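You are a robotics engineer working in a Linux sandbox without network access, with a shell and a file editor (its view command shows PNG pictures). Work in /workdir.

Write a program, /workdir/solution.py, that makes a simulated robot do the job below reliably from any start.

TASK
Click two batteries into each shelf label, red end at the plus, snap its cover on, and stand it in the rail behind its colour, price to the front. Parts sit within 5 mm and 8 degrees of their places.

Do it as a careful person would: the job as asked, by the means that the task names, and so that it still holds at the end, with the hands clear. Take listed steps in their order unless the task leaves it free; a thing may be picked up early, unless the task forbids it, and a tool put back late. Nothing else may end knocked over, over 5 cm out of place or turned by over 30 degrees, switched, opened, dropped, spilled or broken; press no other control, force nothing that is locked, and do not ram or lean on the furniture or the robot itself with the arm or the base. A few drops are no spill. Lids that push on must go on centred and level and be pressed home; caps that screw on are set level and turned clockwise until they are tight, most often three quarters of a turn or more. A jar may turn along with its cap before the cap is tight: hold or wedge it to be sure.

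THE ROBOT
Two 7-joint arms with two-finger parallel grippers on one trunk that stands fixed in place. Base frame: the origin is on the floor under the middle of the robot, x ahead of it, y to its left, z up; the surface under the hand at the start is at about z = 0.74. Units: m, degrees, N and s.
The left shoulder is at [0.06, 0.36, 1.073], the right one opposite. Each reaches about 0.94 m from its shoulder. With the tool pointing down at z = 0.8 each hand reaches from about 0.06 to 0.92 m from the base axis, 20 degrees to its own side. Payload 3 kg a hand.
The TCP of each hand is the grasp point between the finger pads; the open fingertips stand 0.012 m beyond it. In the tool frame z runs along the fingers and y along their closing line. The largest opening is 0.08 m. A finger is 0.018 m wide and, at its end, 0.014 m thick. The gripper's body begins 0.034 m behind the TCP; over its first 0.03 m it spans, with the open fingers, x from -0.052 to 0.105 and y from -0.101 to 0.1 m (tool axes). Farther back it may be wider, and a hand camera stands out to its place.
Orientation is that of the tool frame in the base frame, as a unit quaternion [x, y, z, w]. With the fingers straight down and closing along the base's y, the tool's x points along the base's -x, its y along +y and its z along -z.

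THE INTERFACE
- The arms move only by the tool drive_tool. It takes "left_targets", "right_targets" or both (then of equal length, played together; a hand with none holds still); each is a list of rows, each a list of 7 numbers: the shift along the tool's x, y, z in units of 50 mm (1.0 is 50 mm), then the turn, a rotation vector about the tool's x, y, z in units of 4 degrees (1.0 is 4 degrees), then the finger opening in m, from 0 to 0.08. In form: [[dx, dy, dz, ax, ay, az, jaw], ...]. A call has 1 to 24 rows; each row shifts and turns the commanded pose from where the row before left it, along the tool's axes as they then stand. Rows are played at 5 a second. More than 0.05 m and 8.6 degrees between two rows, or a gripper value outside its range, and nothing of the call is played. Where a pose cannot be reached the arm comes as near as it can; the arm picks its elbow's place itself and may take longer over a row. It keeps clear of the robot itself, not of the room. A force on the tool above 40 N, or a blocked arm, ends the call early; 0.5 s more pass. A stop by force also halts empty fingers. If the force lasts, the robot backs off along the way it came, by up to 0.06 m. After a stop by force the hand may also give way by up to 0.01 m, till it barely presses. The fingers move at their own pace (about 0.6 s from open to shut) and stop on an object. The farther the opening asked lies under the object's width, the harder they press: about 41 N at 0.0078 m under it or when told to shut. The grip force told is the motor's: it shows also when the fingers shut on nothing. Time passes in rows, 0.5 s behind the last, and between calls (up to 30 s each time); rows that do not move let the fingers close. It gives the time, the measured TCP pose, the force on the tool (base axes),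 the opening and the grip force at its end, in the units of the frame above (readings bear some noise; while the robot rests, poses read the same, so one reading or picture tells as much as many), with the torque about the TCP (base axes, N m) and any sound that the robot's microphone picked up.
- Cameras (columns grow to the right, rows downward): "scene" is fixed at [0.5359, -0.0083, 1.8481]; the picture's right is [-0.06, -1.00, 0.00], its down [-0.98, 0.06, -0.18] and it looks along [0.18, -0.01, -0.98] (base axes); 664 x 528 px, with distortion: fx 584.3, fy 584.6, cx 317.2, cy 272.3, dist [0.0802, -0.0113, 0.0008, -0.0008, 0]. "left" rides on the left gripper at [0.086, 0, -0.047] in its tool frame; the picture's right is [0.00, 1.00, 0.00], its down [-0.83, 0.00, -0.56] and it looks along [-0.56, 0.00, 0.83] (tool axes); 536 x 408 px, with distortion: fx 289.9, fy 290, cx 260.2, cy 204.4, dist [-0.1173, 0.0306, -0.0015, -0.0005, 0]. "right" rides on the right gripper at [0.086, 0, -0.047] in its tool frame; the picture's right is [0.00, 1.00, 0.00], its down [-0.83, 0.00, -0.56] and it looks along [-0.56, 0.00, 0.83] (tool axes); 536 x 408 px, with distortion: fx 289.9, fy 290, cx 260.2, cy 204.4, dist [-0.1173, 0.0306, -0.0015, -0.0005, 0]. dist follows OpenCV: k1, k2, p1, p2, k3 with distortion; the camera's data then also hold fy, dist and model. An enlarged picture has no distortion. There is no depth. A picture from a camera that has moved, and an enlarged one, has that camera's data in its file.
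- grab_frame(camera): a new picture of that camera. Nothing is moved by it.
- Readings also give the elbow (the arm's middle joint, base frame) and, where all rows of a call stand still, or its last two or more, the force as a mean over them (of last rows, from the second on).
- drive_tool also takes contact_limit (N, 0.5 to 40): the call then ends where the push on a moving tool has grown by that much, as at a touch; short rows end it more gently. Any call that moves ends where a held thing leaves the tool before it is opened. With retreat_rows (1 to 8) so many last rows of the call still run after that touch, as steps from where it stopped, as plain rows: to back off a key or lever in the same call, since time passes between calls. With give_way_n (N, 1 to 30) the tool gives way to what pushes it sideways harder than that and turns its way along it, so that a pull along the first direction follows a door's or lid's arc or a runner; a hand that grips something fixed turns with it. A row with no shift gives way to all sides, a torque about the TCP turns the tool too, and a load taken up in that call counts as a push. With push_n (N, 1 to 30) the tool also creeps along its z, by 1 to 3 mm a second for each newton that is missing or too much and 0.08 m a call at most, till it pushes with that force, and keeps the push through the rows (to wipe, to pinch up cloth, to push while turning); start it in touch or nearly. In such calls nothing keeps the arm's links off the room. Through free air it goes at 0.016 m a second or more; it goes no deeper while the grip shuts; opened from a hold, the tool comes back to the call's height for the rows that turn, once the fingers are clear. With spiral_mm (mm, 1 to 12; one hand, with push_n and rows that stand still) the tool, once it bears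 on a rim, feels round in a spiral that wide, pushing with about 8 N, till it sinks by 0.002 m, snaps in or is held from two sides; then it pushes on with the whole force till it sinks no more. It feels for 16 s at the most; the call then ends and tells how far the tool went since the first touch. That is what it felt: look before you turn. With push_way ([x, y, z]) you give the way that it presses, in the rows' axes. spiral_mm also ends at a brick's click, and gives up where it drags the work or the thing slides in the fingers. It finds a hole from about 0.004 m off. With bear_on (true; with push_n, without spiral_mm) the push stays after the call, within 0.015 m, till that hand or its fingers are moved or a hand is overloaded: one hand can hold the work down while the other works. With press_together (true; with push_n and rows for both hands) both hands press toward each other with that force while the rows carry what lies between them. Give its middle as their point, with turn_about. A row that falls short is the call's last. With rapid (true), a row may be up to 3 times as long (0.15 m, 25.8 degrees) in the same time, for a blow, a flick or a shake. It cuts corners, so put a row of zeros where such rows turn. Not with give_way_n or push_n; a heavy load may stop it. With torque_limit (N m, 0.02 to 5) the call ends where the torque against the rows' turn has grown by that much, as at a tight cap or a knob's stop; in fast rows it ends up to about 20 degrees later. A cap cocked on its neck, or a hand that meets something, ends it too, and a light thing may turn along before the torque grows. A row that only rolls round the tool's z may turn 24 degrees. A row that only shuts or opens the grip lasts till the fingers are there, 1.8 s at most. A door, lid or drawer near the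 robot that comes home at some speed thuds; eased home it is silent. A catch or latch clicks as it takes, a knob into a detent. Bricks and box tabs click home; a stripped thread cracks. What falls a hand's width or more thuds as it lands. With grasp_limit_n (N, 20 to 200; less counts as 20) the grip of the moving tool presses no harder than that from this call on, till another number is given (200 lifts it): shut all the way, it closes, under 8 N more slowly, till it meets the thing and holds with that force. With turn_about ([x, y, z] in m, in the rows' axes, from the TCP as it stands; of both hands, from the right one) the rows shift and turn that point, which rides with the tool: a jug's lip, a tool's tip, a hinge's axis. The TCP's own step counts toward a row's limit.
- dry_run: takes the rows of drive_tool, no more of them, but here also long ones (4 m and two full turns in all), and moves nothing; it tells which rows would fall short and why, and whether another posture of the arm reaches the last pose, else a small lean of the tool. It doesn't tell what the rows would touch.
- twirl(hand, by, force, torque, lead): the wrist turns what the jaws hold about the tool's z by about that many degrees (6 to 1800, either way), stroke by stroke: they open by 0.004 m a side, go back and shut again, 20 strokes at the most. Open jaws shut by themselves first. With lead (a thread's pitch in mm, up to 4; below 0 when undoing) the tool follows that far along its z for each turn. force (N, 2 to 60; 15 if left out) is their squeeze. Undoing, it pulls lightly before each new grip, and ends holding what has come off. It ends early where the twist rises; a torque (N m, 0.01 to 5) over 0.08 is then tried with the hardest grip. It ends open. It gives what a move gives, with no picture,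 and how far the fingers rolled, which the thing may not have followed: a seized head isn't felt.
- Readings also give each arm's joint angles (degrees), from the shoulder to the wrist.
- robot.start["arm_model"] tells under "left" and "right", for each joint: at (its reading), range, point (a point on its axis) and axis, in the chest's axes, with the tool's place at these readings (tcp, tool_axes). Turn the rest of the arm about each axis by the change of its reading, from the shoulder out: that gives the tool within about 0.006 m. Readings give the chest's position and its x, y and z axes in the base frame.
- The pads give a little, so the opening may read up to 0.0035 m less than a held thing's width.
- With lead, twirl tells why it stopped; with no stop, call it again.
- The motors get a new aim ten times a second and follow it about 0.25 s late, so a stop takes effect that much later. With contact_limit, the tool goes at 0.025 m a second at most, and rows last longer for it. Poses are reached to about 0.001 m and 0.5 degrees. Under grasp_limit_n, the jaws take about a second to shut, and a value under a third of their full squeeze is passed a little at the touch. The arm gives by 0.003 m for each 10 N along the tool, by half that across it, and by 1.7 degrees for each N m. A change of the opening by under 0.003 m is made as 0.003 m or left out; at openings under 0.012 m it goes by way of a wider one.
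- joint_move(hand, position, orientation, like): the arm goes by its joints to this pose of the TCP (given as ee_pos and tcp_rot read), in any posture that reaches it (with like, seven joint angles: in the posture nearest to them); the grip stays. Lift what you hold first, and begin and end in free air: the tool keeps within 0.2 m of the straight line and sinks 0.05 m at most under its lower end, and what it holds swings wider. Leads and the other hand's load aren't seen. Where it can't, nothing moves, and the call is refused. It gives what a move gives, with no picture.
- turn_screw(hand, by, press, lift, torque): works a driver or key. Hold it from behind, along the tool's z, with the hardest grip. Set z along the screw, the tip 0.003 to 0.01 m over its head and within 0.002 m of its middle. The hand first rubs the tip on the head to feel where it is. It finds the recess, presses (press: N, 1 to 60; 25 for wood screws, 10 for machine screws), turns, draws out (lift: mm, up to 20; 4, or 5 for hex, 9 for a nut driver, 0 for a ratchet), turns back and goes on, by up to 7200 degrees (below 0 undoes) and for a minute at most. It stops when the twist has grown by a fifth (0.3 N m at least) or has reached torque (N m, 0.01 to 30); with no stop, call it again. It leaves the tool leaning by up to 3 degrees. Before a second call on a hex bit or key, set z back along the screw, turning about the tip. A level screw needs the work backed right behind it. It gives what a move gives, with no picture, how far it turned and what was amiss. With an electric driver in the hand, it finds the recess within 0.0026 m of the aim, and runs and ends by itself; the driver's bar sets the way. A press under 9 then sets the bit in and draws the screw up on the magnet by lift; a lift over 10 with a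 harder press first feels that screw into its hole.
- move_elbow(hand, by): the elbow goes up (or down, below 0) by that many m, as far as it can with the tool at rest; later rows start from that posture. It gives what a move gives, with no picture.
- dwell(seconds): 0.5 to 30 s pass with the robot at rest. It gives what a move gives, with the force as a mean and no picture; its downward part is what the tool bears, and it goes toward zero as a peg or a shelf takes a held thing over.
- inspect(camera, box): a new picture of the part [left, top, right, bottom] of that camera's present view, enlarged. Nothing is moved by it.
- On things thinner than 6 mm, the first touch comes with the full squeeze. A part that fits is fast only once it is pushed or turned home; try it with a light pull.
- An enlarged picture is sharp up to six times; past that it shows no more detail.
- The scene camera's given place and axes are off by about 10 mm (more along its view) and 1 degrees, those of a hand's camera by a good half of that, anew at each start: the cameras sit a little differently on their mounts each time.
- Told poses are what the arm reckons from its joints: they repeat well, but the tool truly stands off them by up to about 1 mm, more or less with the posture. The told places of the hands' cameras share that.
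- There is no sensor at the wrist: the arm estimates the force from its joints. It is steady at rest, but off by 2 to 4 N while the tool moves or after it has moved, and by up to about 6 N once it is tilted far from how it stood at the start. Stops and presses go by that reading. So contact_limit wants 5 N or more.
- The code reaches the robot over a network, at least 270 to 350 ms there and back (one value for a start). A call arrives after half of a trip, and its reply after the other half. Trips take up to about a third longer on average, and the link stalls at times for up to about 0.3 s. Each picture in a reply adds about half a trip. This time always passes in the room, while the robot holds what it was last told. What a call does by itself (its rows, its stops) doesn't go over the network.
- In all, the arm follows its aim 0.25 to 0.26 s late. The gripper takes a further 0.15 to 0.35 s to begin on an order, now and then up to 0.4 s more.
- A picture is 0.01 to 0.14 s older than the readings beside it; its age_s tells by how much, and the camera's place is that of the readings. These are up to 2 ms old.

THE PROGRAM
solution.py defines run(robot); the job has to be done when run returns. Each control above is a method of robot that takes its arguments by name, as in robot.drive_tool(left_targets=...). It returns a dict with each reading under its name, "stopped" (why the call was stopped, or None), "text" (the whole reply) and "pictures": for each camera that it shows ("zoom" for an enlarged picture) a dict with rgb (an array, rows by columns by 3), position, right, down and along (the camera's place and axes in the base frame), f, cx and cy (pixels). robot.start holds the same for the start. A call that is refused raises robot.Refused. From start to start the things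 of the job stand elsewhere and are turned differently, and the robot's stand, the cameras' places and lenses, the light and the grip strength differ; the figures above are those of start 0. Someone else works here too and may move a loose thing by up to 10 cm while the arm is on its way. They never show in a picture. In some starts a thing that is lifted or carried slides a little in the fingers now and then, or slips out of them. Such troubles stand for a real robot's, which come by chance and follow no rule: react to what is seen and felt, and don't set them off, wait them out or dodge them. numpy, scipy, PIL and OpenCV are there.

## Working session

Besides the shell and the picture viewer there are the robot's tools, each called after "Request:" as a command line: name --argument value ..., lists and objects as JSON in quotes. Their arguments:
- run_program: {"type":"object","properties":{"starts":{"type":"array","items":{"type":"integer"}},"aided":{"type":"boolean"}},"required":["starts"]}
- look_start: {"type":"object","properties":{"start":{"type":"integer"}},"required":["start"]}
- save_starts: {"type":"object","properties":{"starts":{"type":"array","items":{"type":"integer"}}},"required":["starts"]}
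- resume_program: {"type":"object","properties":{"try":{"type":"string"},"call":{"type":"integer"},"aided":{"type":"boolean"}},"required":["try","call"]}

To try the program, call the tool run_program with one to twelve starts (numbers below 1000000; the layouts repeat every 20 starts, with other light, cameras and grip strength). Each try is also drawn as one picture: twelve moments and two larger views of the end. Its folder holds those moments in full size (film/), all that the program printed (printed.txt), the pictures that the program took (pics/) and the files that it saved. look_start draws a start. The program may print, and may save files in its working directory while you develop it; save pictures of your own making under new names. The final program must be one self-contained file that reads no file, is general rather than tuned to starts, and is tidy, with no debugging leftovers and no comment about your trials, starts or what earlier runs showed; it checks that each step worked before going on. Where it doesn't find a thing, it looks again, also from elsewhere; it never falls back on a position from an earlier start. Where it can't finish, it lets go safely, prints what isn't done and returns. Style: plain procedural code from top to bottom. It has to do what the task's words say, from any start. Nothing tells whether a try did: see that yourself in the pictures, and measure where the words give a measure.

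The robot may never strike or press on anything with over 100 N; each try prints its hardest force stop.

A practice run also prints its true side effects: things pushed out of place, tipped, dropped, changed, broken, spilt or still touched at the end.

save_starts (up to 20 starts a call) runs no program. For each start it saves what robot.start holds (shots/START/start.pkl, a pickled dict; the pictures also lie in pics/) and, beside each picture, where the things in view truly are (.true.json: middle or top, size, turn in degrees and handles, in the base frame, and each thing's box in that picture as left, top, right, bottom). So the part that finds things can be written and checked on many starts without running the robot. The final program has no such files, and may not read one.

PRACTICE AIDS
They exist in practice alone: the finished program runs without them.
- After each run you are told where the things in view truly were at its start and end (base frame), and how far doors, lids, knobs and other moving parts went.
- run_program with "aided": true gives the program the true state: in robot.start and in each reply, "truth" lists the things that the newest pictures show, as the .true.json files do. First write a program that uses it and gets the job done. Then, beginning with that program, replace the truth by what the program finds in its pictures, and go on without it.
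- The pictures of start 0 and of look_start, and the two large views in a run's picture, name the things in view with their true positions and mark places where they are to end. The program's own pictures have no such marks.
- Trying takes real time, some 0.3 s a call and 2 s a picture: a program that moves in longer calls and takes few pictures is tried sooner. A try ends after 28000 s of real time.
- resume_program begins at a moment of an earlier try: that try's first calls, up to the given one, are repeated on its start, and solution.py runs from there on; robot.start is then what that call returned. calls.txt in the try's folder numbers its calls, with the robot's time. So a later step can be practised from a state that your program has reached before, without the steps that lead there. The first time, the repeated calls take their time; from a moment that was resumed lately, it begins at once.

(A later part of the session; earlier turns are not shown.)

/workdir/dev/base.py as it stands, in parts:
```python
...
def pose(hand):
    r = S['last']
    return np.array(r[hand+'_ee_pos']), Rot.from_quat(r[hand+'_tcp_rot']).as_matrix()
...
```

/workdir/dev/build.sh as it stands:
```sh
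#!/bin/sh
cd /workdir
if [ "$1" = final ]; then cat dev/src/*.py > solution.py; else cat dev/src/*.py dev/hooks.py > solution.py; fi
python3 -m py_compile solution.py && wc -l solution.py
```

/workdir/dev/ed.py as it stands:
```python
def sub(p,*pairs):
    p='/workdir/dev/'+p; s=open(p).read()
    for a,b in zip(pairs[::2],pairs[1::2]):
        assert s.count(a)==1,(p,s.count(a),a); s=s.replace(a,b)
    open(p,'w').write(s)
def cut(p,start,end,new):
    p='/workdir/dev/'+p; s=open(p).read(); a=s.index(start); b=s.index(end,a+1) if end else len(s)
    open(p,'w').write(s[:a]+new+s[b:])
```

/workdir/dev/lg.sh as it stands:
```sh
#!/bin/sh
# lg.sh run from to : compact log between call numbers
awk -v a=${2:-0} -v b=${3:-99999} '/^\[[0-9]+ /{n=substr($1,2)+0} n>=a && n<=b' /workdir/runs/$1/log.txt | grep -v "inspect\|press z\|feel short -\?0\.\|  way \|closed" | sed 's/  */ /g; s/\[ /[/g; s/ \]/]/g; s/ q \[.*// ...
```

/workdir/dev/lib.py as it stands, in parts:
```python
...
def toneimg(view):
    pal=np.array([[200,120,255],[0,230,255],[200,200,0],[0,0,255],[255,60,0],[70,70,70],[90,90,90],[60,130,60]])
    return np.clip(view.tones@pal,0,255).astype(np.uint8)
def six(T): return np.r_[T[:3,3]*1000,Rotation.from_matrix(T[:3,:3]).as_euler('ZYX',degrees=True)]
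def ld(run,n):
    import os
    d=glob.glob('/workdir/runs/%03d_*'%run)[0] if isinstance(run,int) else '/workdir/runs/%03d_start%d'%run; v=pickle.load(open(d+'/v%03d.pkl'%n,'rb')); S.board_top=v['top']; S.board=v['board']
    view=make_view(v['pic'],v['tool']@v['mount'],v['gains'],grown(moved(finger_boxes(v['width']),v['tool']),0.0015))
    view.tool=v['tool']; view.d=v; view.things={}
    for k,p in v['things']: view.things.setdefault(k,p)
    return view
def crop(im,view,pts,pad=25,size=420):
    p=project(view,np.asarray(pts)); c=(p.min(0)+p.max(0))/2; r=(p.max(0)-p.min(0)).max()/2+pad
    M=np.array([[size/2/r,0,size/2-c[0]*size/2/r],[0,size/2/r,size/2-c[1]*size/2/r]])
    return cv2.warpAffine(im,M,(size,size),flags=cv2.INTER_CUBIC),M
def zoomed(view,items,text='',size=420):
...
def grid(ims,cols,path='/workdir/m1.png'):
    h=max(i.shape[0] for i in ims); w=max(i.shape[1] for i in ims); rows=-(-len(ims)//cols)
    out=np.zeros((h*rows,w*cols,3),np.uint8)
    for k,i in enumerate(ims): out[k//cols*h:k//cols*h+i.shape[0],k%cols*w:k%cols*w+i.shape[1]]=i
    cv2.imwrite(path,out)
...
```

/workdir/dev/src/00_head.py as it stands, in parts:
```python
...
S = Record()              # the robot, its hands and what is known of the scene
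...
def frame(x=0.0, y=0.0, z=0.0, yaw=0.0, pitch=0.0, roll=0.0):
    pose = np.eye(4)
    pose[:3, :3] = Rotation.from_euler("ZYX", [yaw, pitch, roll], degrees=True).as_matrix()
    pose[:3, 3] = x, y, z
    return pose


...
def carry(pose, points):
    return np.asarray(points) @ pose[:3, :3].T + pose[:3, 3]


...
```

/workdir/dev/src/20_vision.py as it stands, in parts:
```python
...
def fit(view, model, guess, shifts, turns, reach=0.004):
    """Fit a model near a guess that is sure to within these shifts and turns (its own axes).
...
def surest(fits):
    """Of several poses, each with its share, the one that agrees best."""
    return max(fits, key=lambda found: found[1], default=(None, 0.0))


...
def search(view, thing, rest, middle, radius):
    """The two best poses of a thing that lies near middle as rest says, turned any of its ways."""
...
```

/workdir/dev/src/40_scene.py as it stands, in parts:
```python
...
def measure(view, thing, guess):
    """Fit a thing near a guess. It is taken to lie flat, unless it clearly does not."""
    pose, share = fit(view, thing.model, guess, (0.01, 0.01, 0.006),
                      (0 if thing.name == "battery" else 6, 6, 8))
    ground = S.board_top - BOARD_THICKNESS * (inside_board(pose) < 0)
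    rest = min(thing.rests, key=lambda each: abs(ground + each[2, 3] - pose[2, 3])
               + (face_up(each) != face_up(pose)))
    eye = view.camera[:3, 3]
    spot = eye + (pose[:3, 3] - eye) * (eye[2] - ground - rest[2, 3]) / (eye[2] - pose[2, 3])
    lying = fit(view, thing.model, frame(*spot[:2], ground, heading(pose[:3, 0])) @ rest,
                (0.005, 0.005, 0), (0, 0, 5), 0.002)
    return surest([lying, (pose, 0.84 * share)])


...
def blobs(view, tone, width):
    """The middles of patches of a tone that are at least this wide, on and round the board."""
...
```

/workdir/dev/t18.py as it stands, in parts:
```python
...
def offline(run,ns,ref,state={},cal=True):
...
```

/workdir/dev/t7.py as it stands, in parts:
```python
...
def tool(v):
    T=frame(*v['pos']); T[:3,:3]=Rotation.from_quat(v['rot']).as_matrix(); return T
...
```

View /workdir/runs/020_start19/film.png

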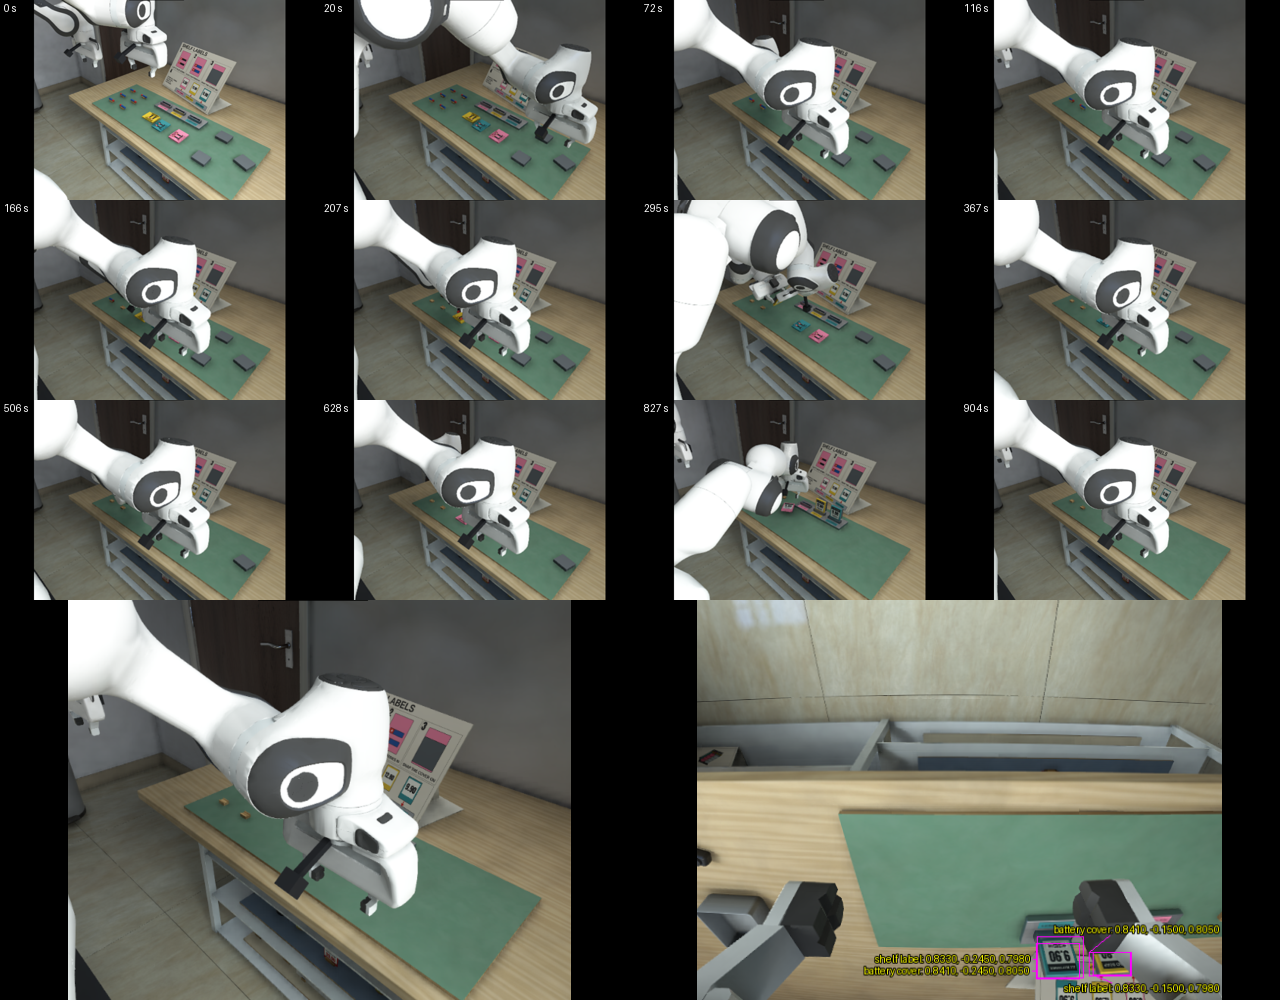

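```bash
cd /workdir; dev/lg.sh 020_start10 250 310 | grep -v "look [0-9]"; echo; dev/lg.sh 020_start8 0 30; echo;  dev/lg.sh 020_start19 283 303 | grep -v "look [0-9]"; dev/lg.sh 020_start19 410 470 | grep -v "look [0-9]"
```

```text
[252 489s] pass left -> right
[255 497s] take [571.2 12.1 857.5 90.2 55.1 0.3] err [0.2 0.2 -0.2] trueyaw 180.0 tilt 55 [0.86, 0.86, 0.86]
[264 515s] * joint_move [] None []
[264 515s] == stand_in_rail pink label
[268 524s] load pink label change [0.1 -0.1 0.4 0. -0.3 -0.] [723.7 -5. 826.2 -14.4 89.6 -14.6] err [0.2 0.1 0.2] trueyaw 90.0 tilt 90 [1.0] w 0.059
[268 524s] sight pink tag [702.1 -5.1 760.8 -0.1 0. -0.] err [0. -0.1 0.8] trueyaw -90.0 tilt 0 [1.0, 1.0]
[274 533s] == check_standing pink label
[276 535s] sight pink tag [702. -5.1 760.8 0. -0. 0.] err [0.1 -0.1 0.8] trueyaw -90.0 tilt 0 [1.0, 1.0]
[276 535s] stands [724.1 -5.1 798.3 -0.1 90. 0.] err [-2.4 -0.1 0.3] trueyaw 90.0 tilt 93 rel [-0.1 -0.3 2.3 0. 3.6 0.2] [0.82]
[276 535s] == lay_out teal label
[276 535s] == slide_clear teal label
[276 535s] !! SETBACK no hand could take the teal label where it lay [1.0, 1.0, 0.82]
[276 535s] == recover 
[278 548s] * joint_move [] None []
[278 548s] == survey 
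[287 563s] scene board [[465.0, 800.0], [-530.0, 325.0]] 
 pink label [721.7 -4.7 798.3 0.7] 
 yellow label [722.9 -99.7 798.3 0.7] 
 teal label [585. -101. 748.3 -0.1] 
 pink tag [699.7 -5. 760.8 0.7] 
 yellow tag [700.9 -100. 760.8 0.7] 
 teal tag [702.2 -195. 760.8 0.7] 
 battery [713.2 258.9 761.5 -91.1] 
 battery [712.5 158.4 761.5 89.] 
 cover [722.5 -359.2 748.3 -0.3]
[287 563s] == lay_out teal label
[289 576s] sight teal label [586.6 -99.8 748.3 0.1 -0. -0.] err [0.6 0.2 0.8] trueyaw 90.0 tilt 0 [0.97, 0.97]
[297 590s] load teal label change [0.1 -0.1 0.1 -0.1 0.2 0.1] [585.8 -77.2 803.1 90.4 0.5 -0.] err [0.8 -0.1 -0.4] trueyaw -180.0 tilt 0 [0.99] w 0.0581
[303 599s] == add_battery teal label
[306 606s] sight battery [713.6 158. 761.5 89.9 0. 0.] err [0.6 -2. 0.5] trueyaw 90.0 tilt 11 [0.92, 0.92]

[0 0s] == survey 
[6 7s] look 1 left
[8 10s] look 2 left
[11 18s] look 3 right
[13 21s] look 4 right
[15 34s] look 5 right
[17 37s] look 6 right
[19 40s] look 7 right
[19 40s] !! SETBACK the pink label is not where it was [0.23, 0.22, 0.98, 0.51, 0.99, 0.51]
[19 40s] == recover 
[20 44s] == survey 
[22 46s] look 8 left
[24 50s] look 9 left
[27 56s] look 10 right
[29 59s] look 11 right

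[283 550s] sight teal tag [800.2 -244.4 760.6 0.1 0. -0.] err [-2. 0.7 0.6] trueyaw -90.0 tilt 0 [1.0, 1.0]
[283 550s] stands [822.8 -244.1 798.1 0.2 90. 0.] err [-2.7 0.9 0.1] trueyaw 90.0 tilt 93 rel [1.1 -0.5 3.4 0.1 3.1 -0.2] [0.83]
[283 550s] == lay_out pink label
[285 554s] sight pink label [685.1 -260. 748.1 0.1 0. -0.] err [-0.9 -0. 0.6] trueyaw 90.0 tilt 0 [0.99, 0.93]
[292 565s] * drive_tool ['right_targets'] stopped in row 7 (right hand): the held thing left the tool; the commanded pose is now the measured one ['stopped in row 7 (righ
[292 565s] !! SETBACK the pink label has slipped out of the right hand [0.99, 0.93]
[292 565s] == recover 
[294 571s] * joint_move [] None []
[294 571s] == survey 
[303 587s] scene board [[565.0, 900.0], [-575.0, 275.0]] 
 pink label [677.1 -212.1 748.1 20.6] 
 yellow label [819.7 -149.3 798.1 0.6] 
 teal label [820.7 -244.3 798.1 0.6] 
 pink tag [796.6 -54.6 760.6 0.6] 
 yellow tag [797.7 -149.6 760.6 0.6] 
 teal tag [798.7 -244.6 760.6 0.6] 
 battery [813.7 210.1 761.3 -90.1] 
 battery [821.7 104.8 753.4 89.4] 
 cover [740.9 -537.8 748.1 -13.5]
[303 587s] == lay_out pink label
[410 788s] * joint_move [] None []
[410 788s] == stand_in_rail pink label
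[411 793s] * drive_tool ['right_targets'] stopped in row 17 (right hand): the held thing left the tool; the commanded pose is now the measured one ['heard: thud', 'stoppe
[411 793s] !! SETBACK the pink label has slipped out of the right hand [1.0, 1.0, 0.87, 0.87, 0.87]
[411 793s] == recover 
[413 798s] * joint_move [] None []
[413 798s] == survey 
[422 814s] scene board [[565.0, 895.0], [-575.0, 275.0]] 
 pink label [740.3 -2. 770.1 -147.1] 
 yellow label [818. -149.3 798.1 0.7] 
 teal label [819.2 -244.3 798.1 0.7] 
 pink tag [794.9 -54.6 760.6 0.7] 
 yellow tag [796. -149.6 760.6 0.7] 
 teal tag [797.2 -244.6 760.6 0.7]
[422 814s] == lay_out pink label
[424 827s] sight pink label [739.1 -0.6 770.1 -146.7 -0. -180.] err [-0.9 0.4 -0.4] trueyaw 123.0 tilt 180 [1.0, 0.88]
[432 841s] load pink label change [-0.4 -0.1 0.6 0.2 0.3 -0.1] [699.6 -10. 824.9 -0.5 -0.4 -179.9] err [-1.4 1. -0.6] trueyaw -91.0 tilt 180 [1.0] w 0.0583
[438 850s] == take_by_the_head pink label
[440 853s] sight pink label [726.3 -10.1 770.1 -0.1 0. -180.] err [-0.7 0.9 -0.4] trueyaw -90.0 tilt 180 [1.0, 1.0]
[447 864s] == stand_in_rail pink label
[452 875s] load pink label change [-1.9 0. 0.9 -0.1 -0. -0.] [822.5 -54.3 826.6 171.1 89.8 171.1] err [-0. 0.7 -1.4] trueyaw 90.0 tilt 90 [1.0] w 0.059
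[452 875s] sight pink tag [800.4 -53.8 760.6 0.4 -0. -0.] err [-1. 1.3 0.6] trueyaw -90.0 tilt 0 [0.85, 0.88, 0.85, 0.61, 0.61]
[458 884s] == check_standing pink label
[460 886s] sight pink tag [798.4 -53.7 760.6 0.5 -0. -0.] err [-1.7 1.6 0.6] trueyaw -90.0 tilt 0 [1.0, 1.0]
[460 886s] stands [822.4 -53.7 798.1 0.4 90. 0.] err [-2.1 0.4 0.1] trueyaw 90.0 tilt 93 rel [0.9 0.4 3.5 0.1 2.2 -0.1] [0.83]
[460 886s] == check_standing pink label
[462 889s] sight pink tag [798.8 -53.9 760.6 0.5 -0. -0.] err [-1.5 1.3 0.6] trueyaw -90.0 tilt 0 [1.0, 1.0]
[462 889s] stands [820.4 -53.5 798.1 0.5 90. 0.] err [-4.1 0.6 0.1] trueyaw 90.0 tilt 93 rel [0.9 0.4 3.6 -0. 2.2 -0.1] [0.84]
[462 889s] == check_standing yellow label
[464 891s] sight yellow tag [799.2 -148.5 760.6 0.4 0. -0.] err [-1.8 1.7 0.6] trueyaw -90.0 tilt 0 [1.0, 0.88]
[464 891s] stands [821.2 -148.9 798.1 0.2 90. 0.] err [-4.3 1.1 0.1] trueyaw 90.0 tilt 93 rel [0.9 -1. 3.3 0.1 2.5 -0.4] [0.86]
[464 891s] == check_standing teal label
[466 894s] sight teal tag [799.9 -243.7 760.6 0.6 0. -0.] err [-2. 1.6 0.6] trueyaw -90.0 tilt 0 [1.0, 1.0]
[466 894s] stands [821.6 -243.9 798.1 0.2 90. 0.] err [-3.9 1.1 0.1] trueyaw 90.0 tilt 93 rel [0.9 -0.4 3.2 0. 3.2 -0.2] [0.84]
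[466 894s] == recover 
[468 904s] * joint_move [] None []
```

```bash
cd /workdir; sed -n 28,50p runs/020_start10/log.txt | cut -c1-150; grep -n "==\|sight [a-z]* label" runs/020_start10/log.txt | cut -c1-150 | head -50
```

```text
[37 82s]   * inspect [] None ['1.80 times; it has an f, cx and cy of its own']
[37 82s] look 15 left q [ 43.  36.  -8. 108.   7.  36.  76.]
[39 88s]   * inspect [] None ['1.82 times; it has an f, cx and cy of its own']
[39 88s] look 16 left q [ 13.  38.  23. 107. -23.  39. -66.]
[39 88s] calibrated left [ 84.6  -1.5 -54.2  89.9   1.5 -33.4] level 748.5 [0.62, 0.48, 0.33, 0.96, 0.5, 0.93, 0.48, 0.97, 0.52, 0.94, 0.49, 0.94, 0.4
[39 88s] scene board [[460.0, 800.0], [-525.0, 315.0]] 
      pink label [ 585.9 -210.3  748.3    0. ] 
      yellow label [ 573.8  -16.6  748.3 -169.3] 
      teal label [ 590.6 -106.1  737.9    0.8] 
      pink tag [699.4  -5.5 760.8   0.6] 
      yellow tag [ 700.4 -100.5  760.8    0.6] 
      teal tag [ 701.4 -195.5  760.8    0.6] 
      battery [552.7 259.4 761.5 -89.9] 
      battery [712.  158.9 761.5  87.4] 
      battery [637.5 165.1 753.5 -89.4] 
      battery [556.1 155.3 753.5  88.3] 
      battery [632.3 258.  761.5  89. ] 
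      battery [712.8 259.4 761.5 -87. ] 
      cover [ 542.5 -359.9  748.3    0.1] 
      cover [ 619.3 -399.5  748.3  -92.3] 
      cover [ 721.8 -359.6  748.3   -0.2]
[39 88s] == lay_out yellow label
[41 114s]   * inspect [] None ['1.80 times; it has an f, cx and cy of its own']
1:[0 0s] == survey 
49:[39 88s] == lay_out yellow label
52:[41 114s]   sight yellow label [ 574.9  -16.6  748.3 -169.2    0.     0. ] err [-0.1 -1.6  0.8] trueyaw -79.0 tilt 0 [0.95, 0.95]
60:[55 137s] == add_battery yellow label
70:[65 153s]   sight yellow label [579.7  14.5 748.3  89.8  -0.   -0. ] err [-0.3 -1.5  0.8] trueyaw 180.0 tilt 0 [0.94, 0.94]
78:[76 170s]   sight yellow label [579.5  15.  748.3  89.5  -0.   -0. ] err [-0.5 -1.   0.8] trueyaw 179.0 tilt 0 [0.97, 0.96]
79:[76 170s] == add_battery yellow label
89:[86 188s]   sight yellow label [579.9  15.  748.3  89.2   0.   -0. ] err [-0.1 -1.   0.8] trueyaw 179.0 tilt 0 [0.9, 0.94]
97:[97 206s]   sight yellow label [576.7  14.3 748.3  91.9  -0.    0. ] err [-0.3 -1.7  0.8] trueyaw -178.0 tilt 0 [0.98, 0.98]
98:[97 206s] == add_cover yellow label
108:[109 230s]   sight yellow label [577.7  15.8 748.3  92.3   0.    0. ] err [ 0.7 -0.2  0.8] trueyaw -178.0 tilt 0 [0.93, 0.88]
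118:[122 249s]   sight yellow label [573.6  14.6 748.3  92.4   0.   -0. ] err [ 0.6 -0.4  0.8] trueyaw -178.0 tilt 0 [1.0, 1.0]
119:[122 249s] == take_by_the_head yellow label
123:[126 260s]   sight yellow label [572.7  13.1 748.3  92.2  -0.    0. ] err [-0.3 -1.9  0.8] trueyaw -178.0 tilt 0 [0.93, 0.91]
134:[144 298s] == stand_in_rail yellow label
141:[154 316s] == check_standing yellow label
146:[156 318s] == lay_out teal label
147:[156 318s] == lay_out pink label
150:[158 325s]   sight pink label [ 586.  -210.1  748.3    0.2    0.    -0. ] err [-0.  -0.1  0.8] trueyaw 90.0 tilt 0 [0.99, 0.99]
158:[172 347s] == add_battery pink label
169:[184 373s]   sight pink label [579.3  14.1 748.3  89.6  -0.   -0. ] err [-0.7 -0.9  0.8] trueyaw 180.0 tilt 0 [0.97, 0.97]
177:[195 390s]   sight pink label [578.8  14.1 748.3  89.6  -0.    0. ] err [-0.2 -0.9  0.8] trueyaw 180.0 tilt 0 [0.98, 0.98]
178:[195 390s] == add_battery pink label
188:[205 408s]   sight pink label [578.6  14.  748.3  89.4   0.   -0. ] err [-0.4 -1.   0.8] trueyaw 180.0 tilt 0 [0.93, 0.92]
196:[216 426s]   sight pink label [578.7  14.6 748.3  89.6  -0.    0. ] err [-0.3 -1.4  0.8] trueyaw 180.0 tilt 0 [0.95, 0.94]
197:[216 426s] == add_cover pink label
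207:[227 449s]   sight pink label [580.1  15.8 748.3  90.2   0.    0. ] err [ 1.1 -0.2  0.8] trueyaw 180.0 tilt 0 [0.83, 0.92, 0.82, 0.41, 0.39]
219:[242 470s]   sight pink label [578.2  13.2 748.3  90.1  -0.   -0. ] err [0.2 0.2 0.8] trueyaw -180.0 tilt 0 [0.91, 0.91]
220:[242 470s] == take_by_the_head pink label
224:[246 480s]   sight pink label [577.4  11.5 748.3  89.8  -0.    0. ] err [-0.6 -1.5  0.8] trueyaw -180.0 tilt 0 [0.98, 0.98]
235:[264 515s] == stand_in_rail pink label
242:[274 533s] == check_standing pink label
247:[276 535s] == lay_out teal label
248:[276 535s] == slide_clear teal label
250:[276 535s] == recover 
252:[278 548s] == survey 
267:[287 563s] == lay_out teal label
270:[289 576s]   sight teal label [586.6 -99.8 748.3   0.1  -0.   -0. ] err [0.6 0.2 0.8] trueyaw 90.0 tilt 0 [0.97, 0.97]
278:[303 599s] == add_battery teal label
288:[314 620s]   sight teal label [ 583.4 -103.5  748.3   90.1   -0.     0. ] err [-0.6 -1.5  0.8] trueyaw 180.0 tilt 0 [0.9, 0.9]
296:[325 637s]   sight teal label [ 582.7 -102.1  748.3   90.    -0.     0. ] err [-0.3 -1.1  0.8] trueyaw 180.0 tilt 0 [0.92, 0.93]
297:[325 637s] == add_battery teal label
307:[335 656s]   sight teal label [ 583.  -102.3  748.3   90.     0.     0. ] err [ 0.  -1.3  0.8] trueyaw 180.0 tilt 0 [0.95, 0.96]
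315:[346 674s]   sight teal label [ 582.2 -102.4  748.3   90.5   -0.     0. ] err [ 0.2 -1.4  0.8] trueyaw -180.0 tilt 0 [0.98, 0.98]
316:[346 674s] == add_cover teal label
326:[358 698s]   sight teal label [ 583.3 -101.2  748.3   90.6   -0.     0. ] err [ 1.3 -0.2  0.8] trueyaw -180.0 tilt 0 [0.88, 0.87]
336:[371 716s]   sight teal label [ 583.7 -102.1  748.3   91.     0.    -0. ] err [ 0.7 -0.1  0.8] trueyaw -179.0 tilt 0 [1.0, 1.0]
337:[371 716s] == take_by_the_head teal label
340:[374 725s]   sight teal label [ 582.4 -103.   748.3   91.3    0.    -0. ] err [-0.6 -1.   0.8] trueyaw -179.0 tilt 0 [0.81, 0.81, 0.81, 0.61, 0.5]
351:[392 764s] == stand_in_rail teal label
```

```bash
cd /workdir/dev; cat > t21.py <<'E'
exec(open('t18.py').read().split("if __name__")[0])
run=(20,10)
offline(run,(1,2,3,4),25)
l=S.labels[2]; print(six(l.pose))
ims=[]
for n in (2,3):
    v=ld(run,n); v.camera=v.tool@getattr(S,v.d['hand']).mount; S.board_top=ld(run,25).d['top']
    for m in blobs(v,'teal',0.008):
        for p in search(v,l,frame(),m,0.04):
            f=fit(v,l.model,p,(0.01,0.01,0.006),(6,6,8)); r=measure(v,l,p)
            print(n,m,six(f[0]),f[1],six(r[0]),r[1])
    T=frame(0.586,-0.1,0.7483); f=fit(v,l.model,T,(0.005,0.005,0),(0,0,5),0.002); print('true',six(f[0]),f[1])
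    ims+=[zoomed(v,[(l.model,f[0])]),crop(toneimg(v),v,carry(T,l.model.edges['point']),12)[0]]
grid(ims,4)
E
python3 t21.py
```

```text
(20, 10) (1, 2, 3, 4) cal 16.5s ('teal', 'yellow', 'pink') batt 6 labels [True, True, True] covers [[543.0, -360.0, 748.0, 0.0], [619.0, -399.0, 748.0, -92.0], [722.0, -360.0, 748.0, -0.0]] rail [ 700.42 -100.48  760.75    0.6 ]
[ 590.73 -106.12  737.75    0.79   -2.66    2.03]
2 [ 0.6 -0.1] [ 590.9  -106.21  737.46    0.77   -2.8     2.01] 0.9056603773584906 [ 590.9  -106.21  737.46    0.77   -2.8     2.01] 0.7607547169811321
2 [ 0.6 -0.1] [ 589.28 -117.17  740.37    2.36   -1.16    2.34] 0.5316455696202531 [ 589.28 -117.17  740.37    2.36   -1.16    2.34] 0.4465822784810126
2 [ 0.55 -0.12] [ 590.63 -106.06  737.9     0.79   -2.62    2.07] 0.9119496855345912 [ 590.63 -106.06  737.9     0.79   -2.62    2.07] 0.7660377358490565
2 [ 0.55 -0.12] [ 589.25 -105.    741.68  179.83   -0.85   -1.33] 0.49079754601226994 [ 589.25 -105.    741.68  179.83   -0.85   -1.33] 0.41226993865030676
2 [ 0.7  -0.19] [ 738.04 -201.18  746.37   -1.26    4.86   -0.88] 0.5970149253731343 [ 739.27 -200.98  748.25   -0.65    0.     -0.  ] 0.5362318840579711
2 [ 0.55 -0.08] [ 590.88 -106.2   737.49    0.76   -2.79    2.02] 0.9056603773584906 [ 590.88 -106.2   737.49    0.76   -2.79    2.02] 0.7607547169811321
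2 [ 0.55 -0.08] [ 589.32 -105.    741.54  179.86   -0.74   -1.52] 0.49079754601226994 [ 589.32 -105.    741.54  179.86   -0.74   -1.52] 0.41226993865030676
2 [ 0.61 -0.07] [ 590.79 -106.16  737.65    0.79   -2.71    2.01] 0.9056603773584906 [ 590.79 -106.16  737.65    0.79   -2.71    2.01] 0.7607547169811321
2 [ 0.61 -0.07] [ 589.25 -105.    741.68  179.82   -0.83   -1.41] 0.49079754601226994 [ 589.25 -105.    741.68  179.82   -0.83   -1.41] 0.41226993865030676
2 [ 0.58 -0.1 ] [ 590.72 -106.12  737.78    0.78   -2.62    2.04] 0.9056603773584906 [ 590.72 -106.12  737.78    0.78   -2.62    2.04] 0.7607547169811321
2 [ 0.58 -0.1 ] [ 589.21 -104.98  741.71  179.84   -0.79   -1.43] 0.49079754601226994 [ 589.21 -104.98  741.71  179.84   -0.79   -1.43] 0.41226993865030676
true [ 584.42 -103.05  748.3    -0.13    0.      0.  ] 0.6708860759493671
3 [ 0.61 -0.1 ] [592.68 -94.23 736.97  -1.36  -3.64  -1.16] 0.8263473053892215 [592.68 -94.23 736.97  -1.36  -3.64  -1.16] 0.694131736526946
3 [ 0.61 -0.1 ] [ 590.15  -96.35  742.71 -179.71   -0.64    1.26] 0.5031847133757962 [ 590.15  -96.35  742.71 -179.71   -0.64    1.26] 0.4226751592356688
3 [ 0.55 -0.12] [592.75 -94.23 736.92  -1.16  -3.59  -0.95] 0.8203592814371258 [592.75 -94.23 736.92  -1.16  -3.59  -0.95] 0.6891017964071856
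3 [ 0.55 -0.12] [ 571.94  -97.36  744.18 -179.03    2.04   -0.57] 0.4713375796178344 [569.61 -98.12 748.25 179.5    0.    -0.  ] 0.445859872611465
3 [ 0.7 -0.2] [ 741.57 -200.99  747.17   -5.24    2.2    -4.09] 0.2611464968152866 [ 739.82 -201.19  748.25   -6.5     0.     -0.  ] 0.30057803468208094
3 [ 0.55 -0.08] [591.11 -95.31 739.44  -1.03  -2.82  -1.63] 0.8012048192771084 [591.11 -95.31 739.44  -1.03  -2.82  -1.63] 0.673012048192771
3 [ 0.55 -0.08] [ 590.61  -96.1   741.92 -179.35   -0.29    0.66] 0.47770700636942676 [ 590.61  -96.1   741.92 -179.35   -0.29    0.66] 0.40127388535031844
3 [ 0.58 -0.1 ] [591.47 -95.15 738.92  -1.    -3.09  -1.64] 0.8012048192771084 [591.47 -95.15 738.92  -1.    -3.09  -1.64] 0.673012048192771
3 [ 0.58 -0.1 ] [ 590.61  -96.1   741.92 -179.35   -0.29    0.66] 0.47770700636942676 [ 590.61  -96.1   741.92 -179.35   -0.29    0.66] 0.40127388535031844
3 [ 0.7  -0.17] [ 741.73 -200.92  747.04   -5.12    2.17   -3.99] 0.2611464968152866 [ 739.86 -201.35  748.25   -6.56   -0.      0.  ] 0.3063583815028902
3 [ 0.58 -0.13] [592.76 -94.17 736.86  -1.22  -3.69  -1.23] 0.8203592814371258 [592.76 -94.17 736.86  -1.22  -3.69  -1.23] 0.6891017964071856
3 [ 0.58 -0.13] [ 590.32  -96.24  742.43 -179.64   -0.49    1.16] 0.5031847133757962 [ 590.32  -96.24  742.43 -179.64   -0.49    1.16] 0.4226751592356688
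true [585.68 -97.93 748.3   -0.25   0.    -0.  ] 0.6158536585365854
```

View /workdir/m1.png

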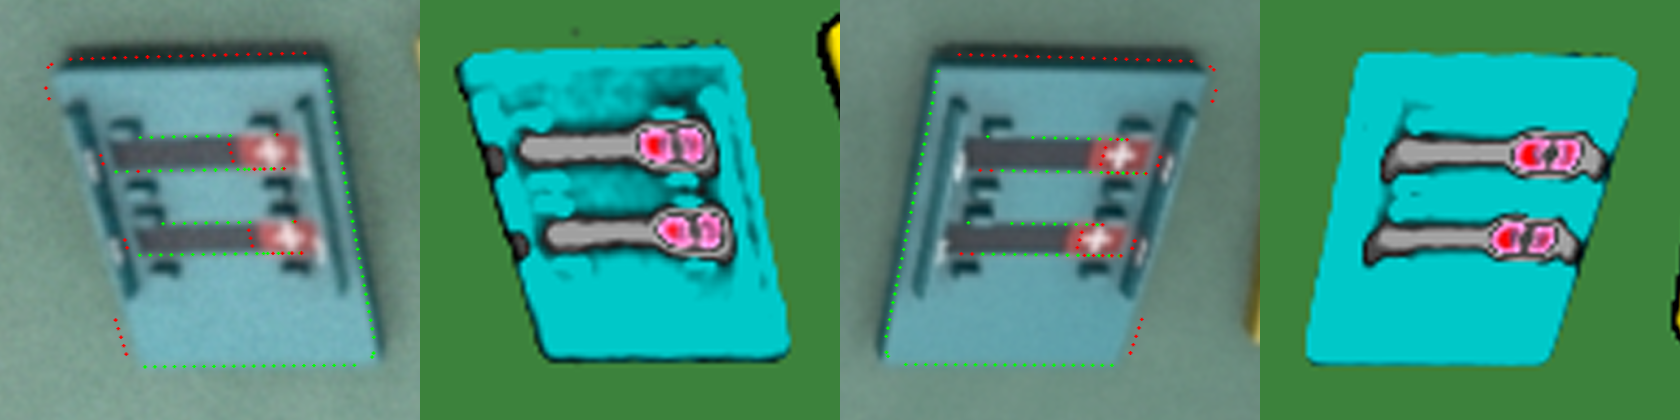

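```bash
cd /workdir/dev; python3 - <<'E'
from ed import *
sub('src/40_scene.py','''    return surest([lying, (pose, 0.84 * share)])''','''    propped = pose[2, 3] > ground + rest[2, 3] + 0.0015
    return surest([lying, (pose if propped else lying[0], 0.84 * share)])''')
E
sh build.sh; cat > res.py <<'E'
import sys,glob,re,json
for d in sorted(glob.glob('/workdir/runs/%03d_*'%int(sys.argv[1]))):
    print(d.split('/')[-1], open(d+'/printed.txt').read().strip().replace('\n',' | ')[:600])
E
ls /workdir/runs/020_start19; cat /workdir/runs/020_start19/printed.txt
```

```text
1438 solution.py
calls.txt
film
film.png
log.txt
pics
printed.txt
solution.py
v001.pkl
v002.pkl
v003.pkl
v004.pkl
v005.pkl
v006.pkl
v007.pkl
v008.pkl
v009.pkl
v010.pkl
v011.pkl
v012.pkl
v013.pkl
v014.pkl
v015.pkl
v016.pkl
v017.pkl
v018.pkl
v019.pkl
v020.pkl
v021.pkl
v022.pkl
v023.pkl
v024.pkl
v025.pkl
v026.pkl
v027.pkl
v028.pkl
v029.pkl
v030.pkl
v031.pkl
v032.pkl
v033.pkl
v034.pkl
v035.pkl
v036.pkl
v037.pkl
v038.pkl
v039.pkl
v040.pkl
v041.pkl
v042.pkl
v043.pkl
v044.pkl
v045.pkl
v046.pkl
v047.pkl
v048.pkl
v049.pkl
v050.pkl
v051.pkl
v052.pkl
v053.pkl
v054.pkl
v055.pkl
v056.pkl
v057.pkl
v058.pkl
v059.pkl
v060.pkl
v061.pkl
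v062.pkl
v063.pkl
v064.pkl
v065.pkl
v066.pkl
v067.pkl
v068.pkl
v069.pkl
v070.pkl
v071.pkl
v072.pkl
v073.pkl
v074.pkl
v075.pkl
v076.pkl
v077.pkl
v078.pkl
v079.pkl
Looking again: the pink label has slipped out of the right hand.
Looking again: the pink label has slipped out of the right hand.
calls 468 looks 79 time 903.5 cpu 78
```

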